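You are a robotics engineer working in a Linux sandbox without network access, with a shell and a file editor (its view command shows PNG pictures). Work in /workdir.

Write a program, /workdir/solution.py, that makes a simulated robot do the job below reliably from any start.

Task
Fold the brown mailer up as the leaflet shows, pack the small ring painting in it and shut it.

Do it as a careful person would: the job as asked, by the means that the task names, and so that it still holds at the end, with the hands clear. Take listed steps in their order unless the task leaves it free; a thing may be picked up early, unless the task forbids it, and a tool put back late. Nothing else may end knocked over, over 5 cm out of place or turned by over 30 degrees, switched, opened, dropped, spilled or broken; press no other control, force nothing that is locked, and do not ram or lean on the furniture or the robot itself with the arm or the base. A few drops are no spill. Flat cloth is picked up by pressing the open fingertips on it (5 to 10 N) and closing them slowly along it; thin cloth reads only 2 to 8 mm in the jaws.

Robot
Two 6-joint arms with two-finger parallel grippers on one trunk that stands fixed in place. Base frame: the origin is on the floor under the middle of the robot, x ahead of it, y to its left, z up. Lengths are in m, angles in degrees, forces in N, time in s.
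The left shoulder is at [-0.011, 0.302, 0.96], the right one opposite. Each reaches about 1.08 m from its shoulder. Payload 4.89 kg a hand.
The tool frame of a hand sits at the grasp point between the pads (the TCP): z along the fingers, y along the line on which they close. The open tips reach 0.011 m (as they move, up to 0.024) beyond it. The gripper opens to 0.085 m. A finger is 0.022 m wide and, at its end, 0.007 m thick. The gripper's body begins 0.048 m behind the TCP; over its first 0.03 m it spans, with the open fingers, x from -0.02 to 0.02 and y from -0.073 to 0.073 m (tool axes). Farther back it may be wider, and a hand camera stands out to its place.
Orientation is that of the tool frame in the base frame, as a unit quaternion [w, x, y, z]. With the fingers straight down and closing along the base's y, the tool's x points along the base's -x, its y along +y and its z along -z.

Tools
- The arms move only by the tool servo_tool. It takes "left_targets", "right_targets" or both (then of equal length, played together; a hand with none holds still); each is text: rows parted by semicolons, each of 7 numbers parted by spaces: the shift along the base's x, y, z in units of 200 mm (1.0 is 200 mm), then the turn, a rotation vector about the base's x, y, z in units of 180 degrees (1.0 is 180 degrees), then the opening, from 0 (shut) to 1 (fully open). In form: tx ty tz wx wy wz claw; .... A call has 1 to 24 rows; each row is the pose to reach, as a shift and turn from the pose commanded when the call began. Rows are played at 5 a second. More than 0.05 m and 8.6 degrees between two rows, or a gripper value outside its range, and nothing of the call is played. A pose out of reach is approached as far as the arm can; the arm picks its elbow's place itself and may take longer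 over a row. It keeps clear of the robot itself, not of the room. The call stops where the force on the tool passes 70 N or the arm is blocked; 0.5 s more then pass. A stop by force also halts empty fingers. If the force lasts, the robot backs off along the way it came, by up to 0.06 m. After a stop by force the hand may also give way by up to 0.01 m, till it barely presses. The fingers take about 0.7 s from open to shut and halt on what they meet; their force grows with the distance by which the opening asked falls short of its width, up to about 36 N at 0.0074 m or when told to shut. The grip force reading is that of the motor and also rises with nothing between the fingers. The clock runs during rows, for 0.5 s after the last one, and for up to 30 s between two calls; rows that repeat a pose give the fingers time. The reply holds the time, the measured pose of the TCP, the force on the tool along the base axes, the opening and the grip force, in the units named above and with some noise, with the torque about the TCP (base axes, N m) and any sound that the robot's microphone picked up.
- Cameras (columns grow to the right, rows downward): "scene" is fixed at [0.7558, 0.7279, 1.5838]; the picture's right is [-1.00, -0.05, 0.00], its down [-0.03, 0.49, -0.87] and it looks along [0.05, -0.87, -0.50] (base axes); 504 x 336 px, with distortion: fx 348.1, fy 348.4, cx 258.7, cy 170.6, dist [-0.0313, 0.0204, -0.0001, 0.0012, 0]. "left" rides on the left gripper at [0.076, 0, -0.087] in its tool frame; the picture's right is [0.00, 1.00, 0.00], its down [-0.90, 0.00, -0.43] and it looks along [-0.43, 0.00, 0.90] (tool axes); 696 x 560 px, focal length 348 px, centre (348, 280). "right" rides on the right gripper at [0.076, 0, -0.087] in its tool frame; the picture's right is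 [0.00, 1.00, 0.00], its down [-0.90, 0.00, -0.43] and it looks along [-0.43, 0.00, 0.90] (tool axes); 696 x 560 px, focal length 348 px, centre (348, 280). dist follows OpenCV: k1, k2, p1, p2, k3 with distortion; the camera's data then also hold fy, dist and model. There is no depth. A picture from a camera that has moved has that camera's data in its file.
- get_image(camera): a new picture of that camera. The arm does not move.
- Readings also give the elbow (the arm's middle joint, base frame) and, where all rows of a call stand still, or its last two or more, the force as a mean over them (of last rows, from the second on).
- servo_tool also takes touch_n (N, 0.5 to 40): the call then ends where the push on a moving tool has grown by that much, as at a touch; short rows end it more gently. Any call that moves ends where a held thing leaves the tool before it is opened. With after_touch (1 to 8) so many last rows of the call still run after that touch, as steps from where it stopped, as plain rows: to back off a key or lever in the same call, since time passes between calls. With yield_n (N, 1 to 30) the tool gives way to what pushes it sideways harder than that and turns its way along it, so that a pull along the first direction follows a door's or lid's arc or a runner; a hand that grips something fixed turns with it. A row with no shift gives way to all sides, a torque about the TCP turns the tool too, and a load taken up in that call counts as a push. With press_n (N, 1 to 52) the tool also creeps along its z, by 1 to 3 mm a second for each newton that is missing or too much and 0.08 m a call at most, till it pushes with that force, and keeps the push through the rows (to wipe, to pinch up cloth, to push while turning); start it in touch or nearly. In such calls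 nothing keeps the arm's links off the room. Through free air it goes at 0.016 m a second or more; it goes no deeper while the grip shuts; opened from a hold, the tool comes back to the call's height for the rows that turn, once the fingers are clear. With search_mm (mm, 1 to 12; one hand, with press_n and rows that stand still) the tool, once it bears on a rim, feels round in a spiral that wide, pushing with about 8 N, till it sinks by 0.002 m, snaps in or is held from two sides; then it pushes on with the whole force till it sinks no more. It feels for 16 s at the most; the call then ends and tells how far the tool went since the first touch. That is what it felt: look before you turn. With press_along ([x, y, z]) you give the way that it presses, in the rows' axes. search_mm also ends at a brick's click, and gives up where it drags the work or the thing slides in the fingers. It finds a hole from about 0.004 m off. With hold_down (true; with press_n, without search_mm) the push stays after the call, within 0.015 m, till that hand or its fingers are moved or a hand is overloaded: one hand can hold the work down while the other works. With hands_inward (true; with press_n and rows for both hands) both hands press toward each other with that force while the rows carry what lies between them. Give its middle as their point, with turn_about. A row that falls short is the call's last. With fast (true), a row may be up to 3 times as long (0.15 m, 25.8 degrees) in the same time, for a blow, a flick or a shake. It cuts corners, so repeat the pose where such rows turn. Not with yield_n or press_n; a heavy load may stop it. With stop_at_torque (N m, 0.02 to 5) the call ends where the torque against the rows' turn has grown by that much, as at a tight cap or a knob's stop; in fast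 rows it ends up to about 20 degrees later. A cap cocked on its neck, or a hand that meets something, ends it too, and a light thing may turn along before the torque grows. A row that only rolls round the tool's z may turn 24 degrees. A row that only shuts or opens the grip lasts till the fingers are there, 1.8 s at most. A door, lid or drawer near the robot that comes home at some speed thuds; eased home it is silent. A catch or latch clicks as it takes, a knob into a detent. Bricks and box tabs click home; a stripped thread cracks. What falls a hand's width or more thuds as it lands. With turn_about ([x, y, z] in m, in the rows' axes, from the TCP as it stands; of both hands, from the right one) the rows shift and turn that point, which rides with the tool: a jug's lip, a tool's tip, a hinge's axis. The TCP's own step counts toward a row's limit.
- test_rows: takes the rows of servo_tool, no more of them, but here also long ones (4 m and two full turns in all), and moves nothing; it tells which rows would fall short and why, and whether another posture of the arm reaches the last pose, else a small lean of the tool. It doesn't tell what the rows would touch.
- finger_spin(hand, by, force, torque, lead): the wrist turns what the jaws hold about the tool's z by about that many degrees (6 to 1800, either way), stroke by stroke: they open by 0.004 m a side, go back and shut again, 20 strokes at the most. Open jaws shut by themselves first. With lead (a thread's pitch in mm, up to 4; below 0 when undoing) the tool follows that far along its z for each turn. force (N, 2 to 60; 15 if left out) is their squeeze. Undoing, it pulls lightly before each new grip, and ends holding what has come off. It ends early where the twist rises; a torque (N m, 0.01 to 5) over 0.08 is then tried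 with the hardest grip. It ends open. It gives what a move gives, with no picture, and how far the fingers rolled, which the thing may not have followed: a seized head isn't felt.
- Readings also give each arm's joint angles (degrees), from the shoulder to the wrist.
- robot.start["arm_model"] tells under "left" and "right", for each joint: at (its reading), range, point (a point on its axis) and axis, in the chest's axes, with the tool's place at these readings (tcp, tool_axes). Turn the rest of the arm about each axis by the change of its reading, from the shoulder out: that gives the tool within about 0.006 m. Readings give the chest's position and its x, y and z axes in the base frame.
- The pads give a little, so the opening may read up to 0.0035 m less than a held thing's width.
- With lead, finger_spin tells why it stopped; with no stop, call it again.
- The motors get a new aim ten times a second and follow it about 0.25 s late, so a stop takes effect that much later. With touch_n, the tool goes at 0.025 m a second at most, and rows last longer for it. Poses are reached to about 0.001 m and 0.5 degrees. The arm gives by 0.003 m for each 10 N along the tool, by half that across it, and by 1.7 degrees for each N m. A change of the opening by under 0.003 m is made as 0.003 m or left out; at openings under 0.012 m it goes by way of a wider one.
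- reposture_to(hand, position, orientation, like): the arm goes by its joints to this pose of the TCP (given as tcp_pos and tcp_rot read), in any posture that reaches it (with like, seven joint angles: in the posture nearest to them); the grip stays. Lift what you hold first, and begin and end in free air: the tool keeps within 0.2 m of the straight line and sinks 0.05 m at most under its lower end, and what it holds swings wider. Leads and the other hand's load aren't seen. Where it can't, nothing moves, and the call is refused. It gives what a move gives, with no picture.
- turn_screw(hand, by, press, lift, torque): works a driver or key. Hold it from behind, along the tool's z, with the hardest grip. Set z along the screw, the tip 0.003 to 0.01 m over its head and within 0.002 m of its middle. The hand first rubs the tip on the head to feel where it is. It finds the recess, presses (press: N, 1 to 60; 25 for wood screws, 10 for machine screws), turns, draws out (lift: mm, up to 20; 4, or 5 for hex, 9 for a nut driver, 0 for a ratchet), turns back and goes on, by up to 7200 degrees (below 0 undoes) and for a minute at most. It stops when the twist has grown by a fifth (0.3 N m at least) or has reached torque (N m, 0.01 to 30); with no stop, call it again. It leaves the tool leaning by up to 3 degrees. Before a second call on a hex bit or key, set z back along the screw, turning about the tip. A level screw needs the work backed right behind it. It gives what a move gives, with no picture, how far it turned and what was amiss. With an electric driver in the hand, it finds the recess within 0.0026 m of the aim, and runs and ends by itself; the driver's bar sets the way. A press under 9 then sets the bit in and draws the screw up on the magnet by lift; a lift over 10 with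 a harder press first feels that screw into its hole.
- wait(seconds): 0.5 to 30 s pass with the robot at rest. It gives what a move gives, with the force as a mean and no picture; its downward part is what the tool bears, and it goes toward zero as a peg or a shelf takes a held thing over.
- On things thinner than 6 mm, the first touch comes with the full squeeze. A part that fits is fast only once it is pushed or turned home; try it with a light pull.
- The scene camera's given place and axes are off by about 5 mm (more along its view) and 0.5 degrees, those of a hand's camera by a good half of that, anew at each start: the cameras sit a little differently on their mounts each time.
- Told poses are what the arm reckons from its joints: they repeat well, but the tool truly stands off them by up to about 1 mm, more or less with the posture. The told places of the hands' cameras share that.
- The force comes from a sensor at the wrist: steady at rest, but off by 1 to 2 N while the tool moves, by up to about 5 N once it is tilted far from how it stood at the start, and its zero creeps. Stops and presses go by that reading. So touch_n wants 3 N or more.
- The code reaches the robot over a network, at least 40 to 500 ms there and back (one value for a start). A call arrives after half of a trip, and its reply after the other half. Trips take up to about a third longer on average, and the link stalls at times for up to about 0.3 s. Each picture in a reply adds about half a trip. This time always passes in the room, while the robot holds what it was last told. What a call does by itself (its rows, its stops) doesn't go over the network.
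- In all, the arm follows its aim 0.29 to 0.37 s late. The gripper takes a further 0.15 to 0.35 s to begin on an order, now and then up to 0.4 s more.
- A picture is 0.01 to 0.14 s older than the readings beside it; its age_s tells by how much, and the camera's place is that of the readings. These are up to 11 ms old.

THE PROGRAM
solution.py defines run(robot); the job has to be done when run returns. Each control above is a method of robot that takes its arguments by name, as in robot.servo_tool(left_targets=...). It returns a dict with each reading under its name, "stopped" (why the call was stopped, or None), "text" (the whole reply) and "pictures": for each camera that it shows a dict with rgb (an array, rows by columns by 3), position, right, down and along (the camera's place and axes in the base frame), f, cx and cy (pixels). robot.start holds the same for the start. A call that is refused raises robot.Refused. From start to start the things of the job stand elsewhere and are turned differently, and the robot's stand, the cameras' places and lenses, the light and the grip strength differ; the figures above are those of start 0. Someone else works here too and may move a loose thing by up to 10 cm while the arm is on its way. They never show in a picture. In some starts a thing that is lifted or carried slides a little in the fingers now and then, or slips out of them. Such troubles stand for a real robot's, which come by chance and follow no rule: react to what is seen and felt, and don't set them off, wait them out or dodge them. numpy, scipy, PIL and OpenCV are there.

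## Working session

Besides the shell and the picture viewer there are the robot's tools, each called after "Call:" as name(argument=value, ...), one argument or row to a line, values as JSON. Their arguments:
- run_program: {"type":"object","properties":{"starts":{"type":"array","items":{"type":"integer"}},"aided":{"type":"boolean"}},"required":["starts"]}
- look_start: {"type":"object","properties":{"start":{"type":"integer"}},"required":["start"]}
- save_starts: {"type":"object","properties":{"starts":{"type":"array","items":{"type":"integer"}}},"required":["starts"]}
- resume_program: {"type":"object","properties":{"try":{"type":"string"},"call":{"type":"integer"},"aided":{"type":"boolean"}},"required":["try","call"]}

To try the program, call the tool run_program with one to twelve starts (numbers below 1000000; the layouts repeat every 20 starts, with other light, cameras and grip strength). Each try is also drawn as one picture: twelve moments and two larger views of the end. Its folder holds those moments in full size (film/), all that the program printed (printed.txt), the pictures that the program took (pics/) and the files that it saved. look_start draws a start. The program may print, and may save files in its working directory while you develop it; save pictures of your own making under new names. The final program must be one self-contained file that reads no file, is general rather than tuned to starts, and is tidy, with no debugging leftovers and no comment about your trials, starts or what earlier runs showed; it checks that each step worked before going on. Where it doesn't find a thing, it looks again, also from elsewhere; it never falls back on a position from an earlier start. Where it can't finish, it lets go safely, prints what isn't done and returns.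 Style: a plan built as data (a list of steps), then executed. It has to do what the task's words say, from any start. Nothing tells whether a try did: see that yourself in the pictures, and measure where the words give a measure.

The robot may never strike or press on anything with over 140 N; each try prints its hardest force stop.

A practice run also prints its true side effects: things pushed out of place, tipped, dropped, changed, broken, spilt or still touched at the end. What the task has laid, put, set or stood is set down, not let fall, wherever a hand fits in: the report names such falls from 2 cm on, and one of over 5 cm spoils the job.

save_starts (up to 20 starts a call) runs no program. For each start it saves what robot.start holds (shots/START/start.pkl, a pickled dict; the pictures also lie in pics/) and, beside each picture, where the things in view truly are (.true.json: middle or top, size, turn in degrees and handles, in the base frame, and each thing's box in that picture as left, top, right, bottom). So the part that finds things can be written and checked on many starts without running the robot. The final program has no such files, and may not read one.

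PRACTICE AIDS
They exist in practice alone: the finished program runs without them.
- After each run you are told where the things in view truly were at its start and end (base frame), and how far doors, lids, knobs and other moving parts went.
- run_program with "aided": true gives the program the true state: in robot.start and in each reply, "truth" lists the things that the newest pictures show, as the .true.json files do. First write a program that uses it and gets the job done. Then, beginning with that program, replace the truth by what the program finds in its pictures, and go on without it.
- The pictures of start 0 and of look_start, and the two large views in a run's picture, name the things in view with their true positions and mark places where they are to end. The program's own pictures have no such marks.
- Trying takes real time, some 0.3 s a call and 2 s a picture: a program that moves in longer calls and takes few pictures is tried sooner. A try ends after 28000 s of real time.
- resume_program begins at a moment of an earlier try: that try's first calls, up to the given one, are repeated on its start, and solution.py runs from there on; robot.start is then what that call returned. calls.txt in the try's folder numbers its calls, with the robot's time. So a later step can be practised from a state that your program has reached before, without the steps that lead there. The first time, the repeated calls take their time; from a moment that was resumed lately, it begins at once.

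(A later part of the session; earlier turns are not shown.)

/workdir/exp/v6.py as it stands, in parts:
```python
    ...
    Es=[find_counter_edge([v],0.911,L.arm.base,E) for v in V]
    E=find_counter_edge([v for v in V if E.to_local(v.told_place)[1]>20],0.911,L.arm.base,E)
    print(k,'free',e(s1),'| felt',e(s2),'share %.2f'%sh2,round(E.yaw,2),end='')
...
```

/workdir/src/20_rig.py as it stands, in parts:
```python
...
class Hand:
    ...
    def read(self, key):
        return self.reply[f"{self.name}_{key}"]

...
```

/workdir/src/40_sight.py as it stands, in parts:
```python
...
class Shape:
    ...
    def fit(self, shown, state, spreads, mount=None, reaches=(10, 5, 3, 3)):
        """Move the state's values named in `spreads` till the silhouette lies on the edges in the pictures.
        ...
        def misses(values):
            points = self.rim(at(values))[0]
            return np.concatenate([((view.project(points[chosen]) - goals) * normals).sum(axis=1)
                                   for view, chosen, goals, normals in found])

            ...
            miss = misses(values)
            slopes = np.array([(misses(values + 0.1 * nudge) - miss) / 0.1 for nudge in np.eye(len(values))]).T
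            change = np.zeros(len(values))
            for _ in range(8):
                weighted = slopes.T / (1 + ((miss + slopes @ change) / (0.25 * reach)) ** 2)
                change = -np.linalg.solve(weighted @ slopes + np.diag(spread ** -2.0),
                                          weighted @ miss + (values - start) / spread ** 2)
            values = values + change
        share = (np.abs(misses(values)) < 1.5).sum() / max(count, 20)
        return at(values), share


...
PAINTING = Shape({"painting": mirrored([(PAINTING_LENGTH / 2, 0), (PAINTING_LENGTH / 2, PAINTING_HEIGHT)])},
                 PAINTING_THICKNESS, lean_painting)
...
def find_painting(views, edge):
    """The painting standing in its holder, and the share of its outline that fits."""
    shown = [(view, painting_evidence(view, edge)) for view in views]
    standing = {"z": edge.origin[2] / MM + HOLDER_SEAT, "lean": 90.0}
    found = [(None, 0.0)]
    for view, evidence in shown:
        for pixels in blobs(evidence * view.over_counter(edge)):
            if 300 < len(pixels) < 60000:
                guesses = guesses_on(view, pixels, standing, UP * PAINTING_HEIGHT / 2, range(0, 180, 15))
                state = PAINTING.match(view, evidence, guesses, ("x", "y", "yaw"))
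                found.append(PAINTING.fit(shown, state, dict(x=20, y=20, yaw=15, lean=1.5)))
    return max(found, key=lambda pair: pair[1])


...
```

View /workdir/v/m.png

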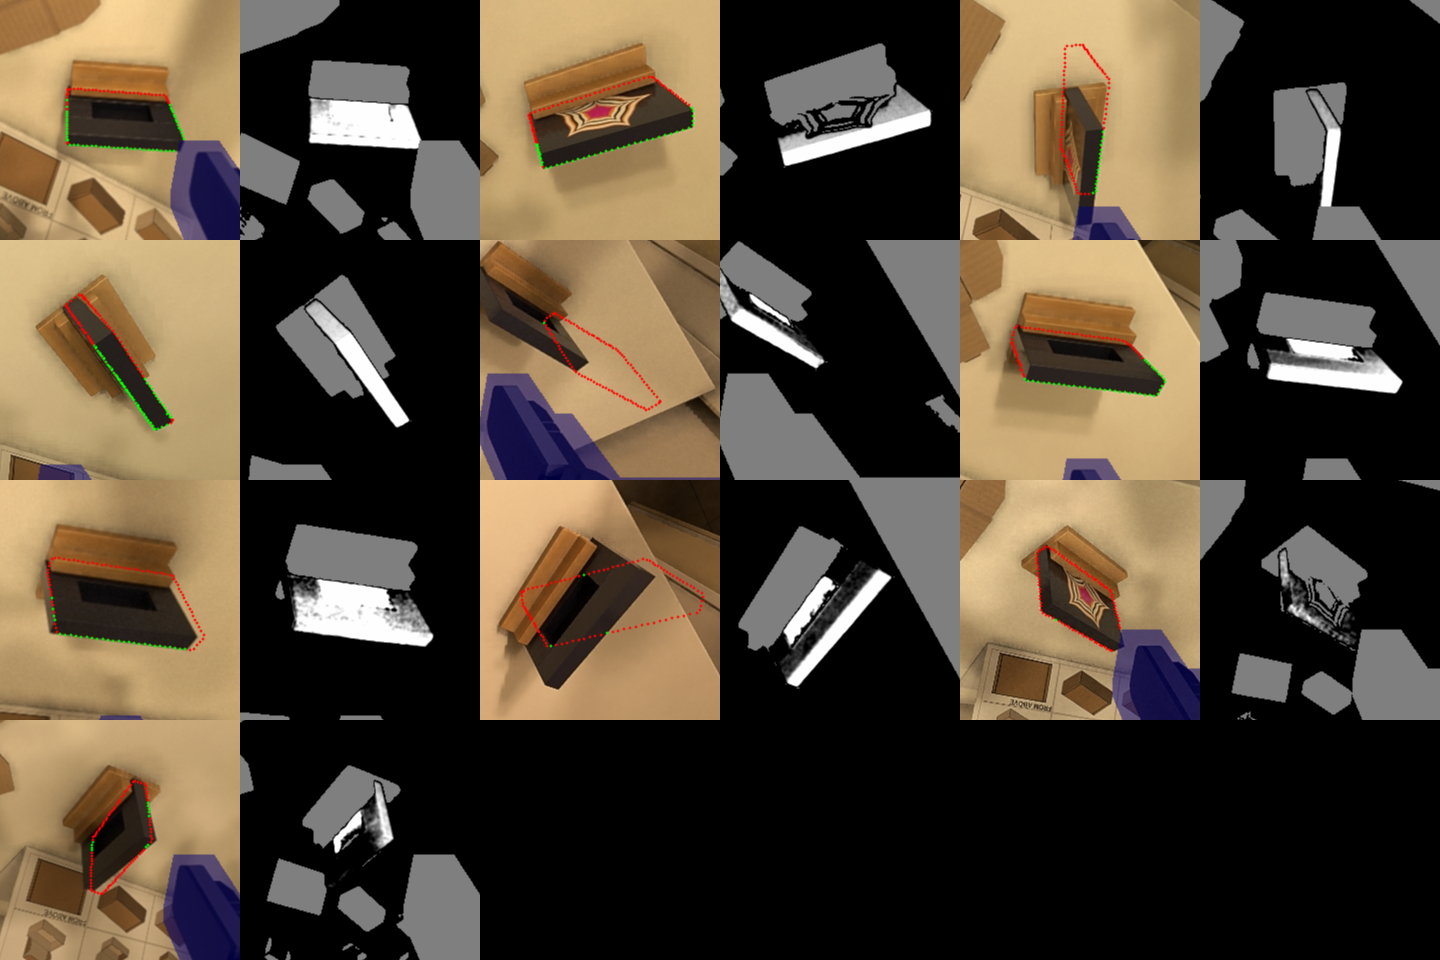

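View /workdir/v/m1.png

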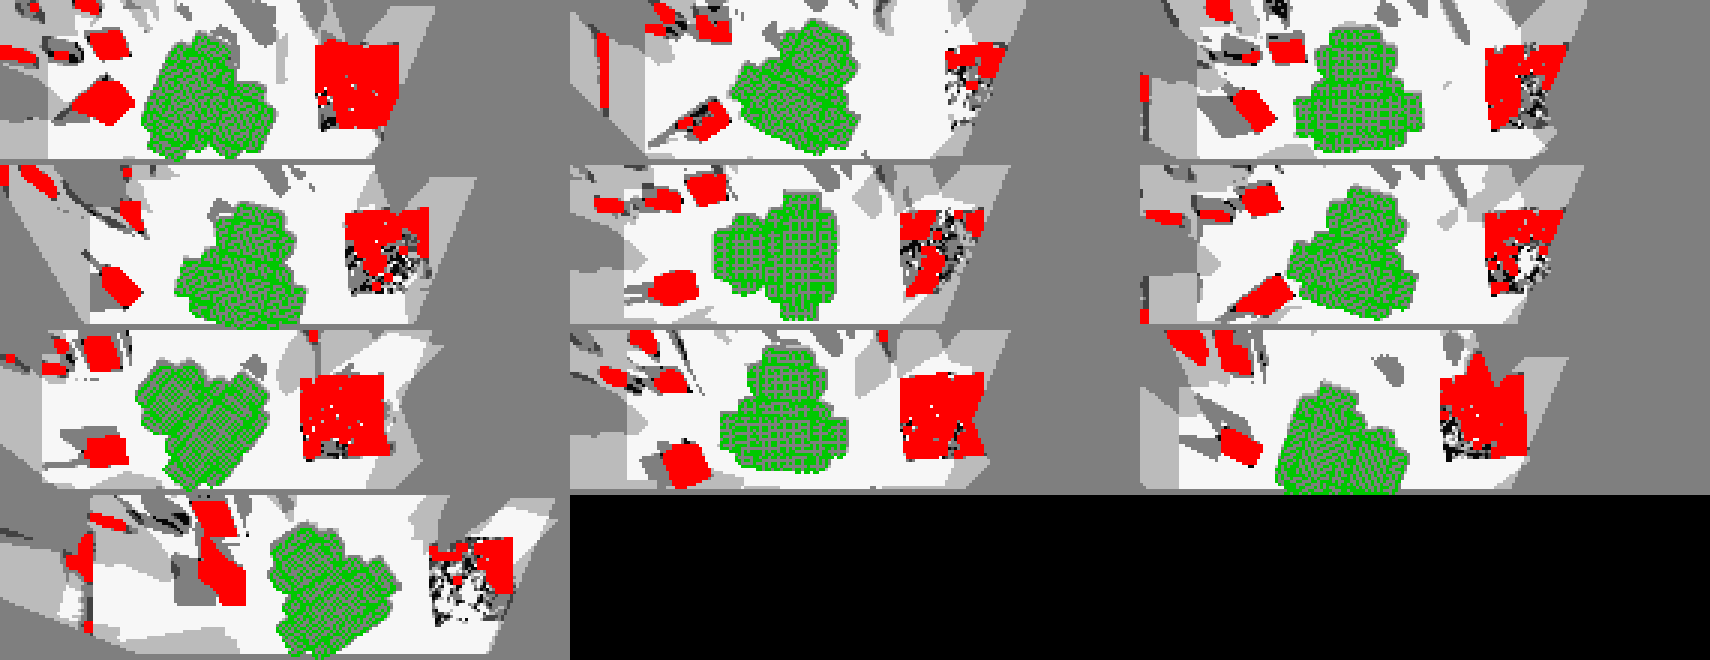

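```bash
cd /workdir && python3 - <<'EOF'
p='src/40_sight.py'; s=open(p).read()
s=s.replace("""found.append(PAINTING.fit(shown, state, dict(x=20, y=20, yaw=15, lean=1.5)))""","""found.append(PAINTING.fit(shown, state, dict(x=20, y=20, yaw=15)))""")
s=s.replace("share = (np.abs(misses(values)) < 1.5).sum() / max(count, 20)","share = (np.abs(misses(values)) < 1.5).sum() / max(count, 40 * len(shown))")
open(p,'w').write(s)
p='exp/v6.py'; s=open(p).read()
s=s.replace(">20],0.911",">-30],0.911")
open(p,'w').write(s)
EOF
./py exp/v6.py 060 0 1 2 3 4 5 6 7 8 9
```

```text
0 free [ 0.5 -0.2 -0.8] 0.03 | felt [ 0.5 -0.2  0. ] 0.04 share 0.92 -134.91    painting share 0.50 [0.8 0.9] -0.2 90.0 3.0s
1 free [-0.6 -0.3 -0.2] 0.31 | felt [-0.6 -0.3  0. ] 0.31 share 0.95 -134.91    painting share 0.57 [-0.6  1.2] -0.2 90.0 1.5s
2 free [ 0.5 -0.4 -1. ] -0.11 | felt [ 0.5 -0.4  0. ] -0.09 share 0.93 -134.93    painting share 0.38 [-0.3 -0.1] 0.7 90.0 1.3s
3 free [-0.7  0.4  2.5] -0.11 | felt [-0.7  0.5  0. ] -0.16 share 0.92 -134.97    painting share 0.30 [ 0.  -0.2] 0.6 90.0 1.4s
4 free [ 0.   0.2 -2.2] -0.11 | felt [-0.   0.2  0. ] -0.09 share 0.94 -134.9    painting share 0.30 [-0.7 -0.9] -0.4 90.0 1.9s
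5 free [ 0.3 -0.1 -1.7] -0.08 | felt [ 0.4 -0.1  0. ] -0.07 share 0.95 -134.95    painting share 0.40 [0.6 0.1] -0.1 90.0 1.5s
6 free [-0.5  1.1  1. ] 0.30 | felt [-0.4  1.1  0. ] 0.27 share 0.94 -134.96    painting share 0.36 [1.5 0.2] 0.0 90.0 2.1s
7 free [ 1.5  1.7 -0.6] -0.13 | felt [1.5 1.6 0. ] -0.12 share 0.92 -135.06    painting share 0.49 [ 0.6 -1.6] -0.5 90.0 2.4s
8 free [0.8 1.1 0.1] -0.28 | felt [0.7 1.1 0. ] -0.29 share 0.94 -135.05    painting share 0.36 [-1.3  1.1] -0.5 90.0 2.6s
9 free [ 0.6 -0.9 -0.3] -0.26 | felt [ 0.6 -0.9  0. ] -0.25 share 0.93 -89.62    painting share 0.52 [0.2 0. ] 0.6 90.0 1.8s
```

```bash
cd /workdir && grep -h -E "^(pinched|lid held|tray held|flap held|grip|regrip|closed|down|touch|hold|press) " runs/0[2-5]*/printed.txt | cut -c1-75 | sort | uniq | awk '{k=$1} c[k]++<4' | head -50; grep -h -o "'heard': [^}]*" runs/*/printed.txt | sort | uniq -c
```

```text
closed     t151 l tip [89.9 -8.  18.8] w10.4 F [-1.2 -0.   8.7] back 82, fr
closed     t188 l tip [89.1 -7.3 17.7] w14.1 F [-6.3  1.5  2.8] back 90, fr
closed     t286 l tip [-90.6  -8.3  12.4] w9.2 F [ 7.2 -0.6  4. ] back 88, 
down       t145 l tip [73.9 -8.3 21.1] w51.4 F [ 7.6 -0.3 10.4] back 79, fr
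down       t155 l tip [90.4 -8.3 17.8] w9.2 F [1.4 1.6 9.2] back 82, front 
down       t156 l tip [90.3 -8.4 17.7] w9.2 F [ 2.3  1.3 12.9] back 83, fro
down       t158 l tip [90.3 -8.4 17.5] w9.2 F [ 2.8  1.1 16.3] back 83, fro
flap held  t450 r tip [ -0.2  61.5 184.4] w3.0 F [ 0.9 -0.5  0.3] L lid win
flap held  t450 r tip [ -0.6  62.2 183.7] w3.0 F [ 0.8 -0.4  0.3] L lid win
flap held  t456 r tip [  0.   61.5 184.6] w3.0 F [ 0.9 -0.6 -0.2] L lid win
grip       t327 r tip [ 0.9528 -0.0588  0.9943] w16.6 F [-0.9  1.   0.4]  (
hold       t264 r tip [38.1  0.4  5.8] w0.0 F [-0.9 -3.4 16.1] back 88, fro
hold       t264 r tip [52.  -0.   3.6] w0.0 F [-1.6 -3.2 15.2] back 88, fro
hold       t50 r tip [-180.5   -0.4    2.1] w0.0 F [ 2.1  3.2 16.5]  ([0.68
hold       t92 l tip [62.2  0.1  4.3] w0.0 F [ 2.1  0.7 11.5] back 80, fron
lid held   t398 l tip [-15.2  61.6 163.1] w3.0 F [-0.2 -0.6  0.6]  ([0.638,
lid held   t398 l tip [-15.3  61.6 163.2] w3.0 F [-0.3 -0.2  0.2]  ([0.638,
lid held   t425 r tip [ 14.3  61.  163.1] w3.0 F [ 1.3 -0.8 -0.3] R lid win
pinched    t241 r tip [ -0.2 -62.1  22. ] w3.0 F [-0.6  1.   0.1] back 88, 
pinched    t308 r tip [  0.3 -62.3  21.8] w3.0 F [ 0.6 -0.7  0. ] back 89, 
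pinched    t381 r tip [  0.6 -62.9  21.9] w3.0 F [ 0.8  0.7 -0. ]  ([0.726,
pinched    t381 r tip [ -0.5 -62.4  22. ] w3.0 F [ 0.9  0.8 -0.2]  ([0.727,
press      t220 l tip [86.5 -7.5 59.1] w0.0 F [-0.3  0.1  1.3] back 86, fro
press      t221 l tip [86.7 -7.7 57.5] w0.0 F [-0.4  0.   1.8] back 86, fro
press      t223 l tip [86.6 -7.7 57.1] w0.0 F [-0.3  0.5  4.6] back 86, fro
press      t224 l tip [86.5 -7.7 57. ] w0.0 F [0.2 0.2 7.8] back 86, front 
regrip     t350 r tip [  0.3 -54.6  73.6] w16.6 F [ 0.1  0.  -0.5]  ([0.726
touch      t294 l tip [-86.9  -7.8  57.2] w0.0 F [-0.   0.3  1.5] back 89, 
touch      t496 r tip [ -0.1 -46.3  54.4] w71.0 F [ 0.7 -0.6  3.5] L lid wi
tray held  t452 l tip [-42.  -61.4  32.6] w3.0 F [-0.3 -1.4  0.8] L lid win
      1 'heard': 'click, click'
      1 'heard': 'click, click', 'stopped in row 1 (left hand)': "the force on the tool changed by as much as was asked; the commanded pose now lies on the row's line, as far along as the tool got"
```

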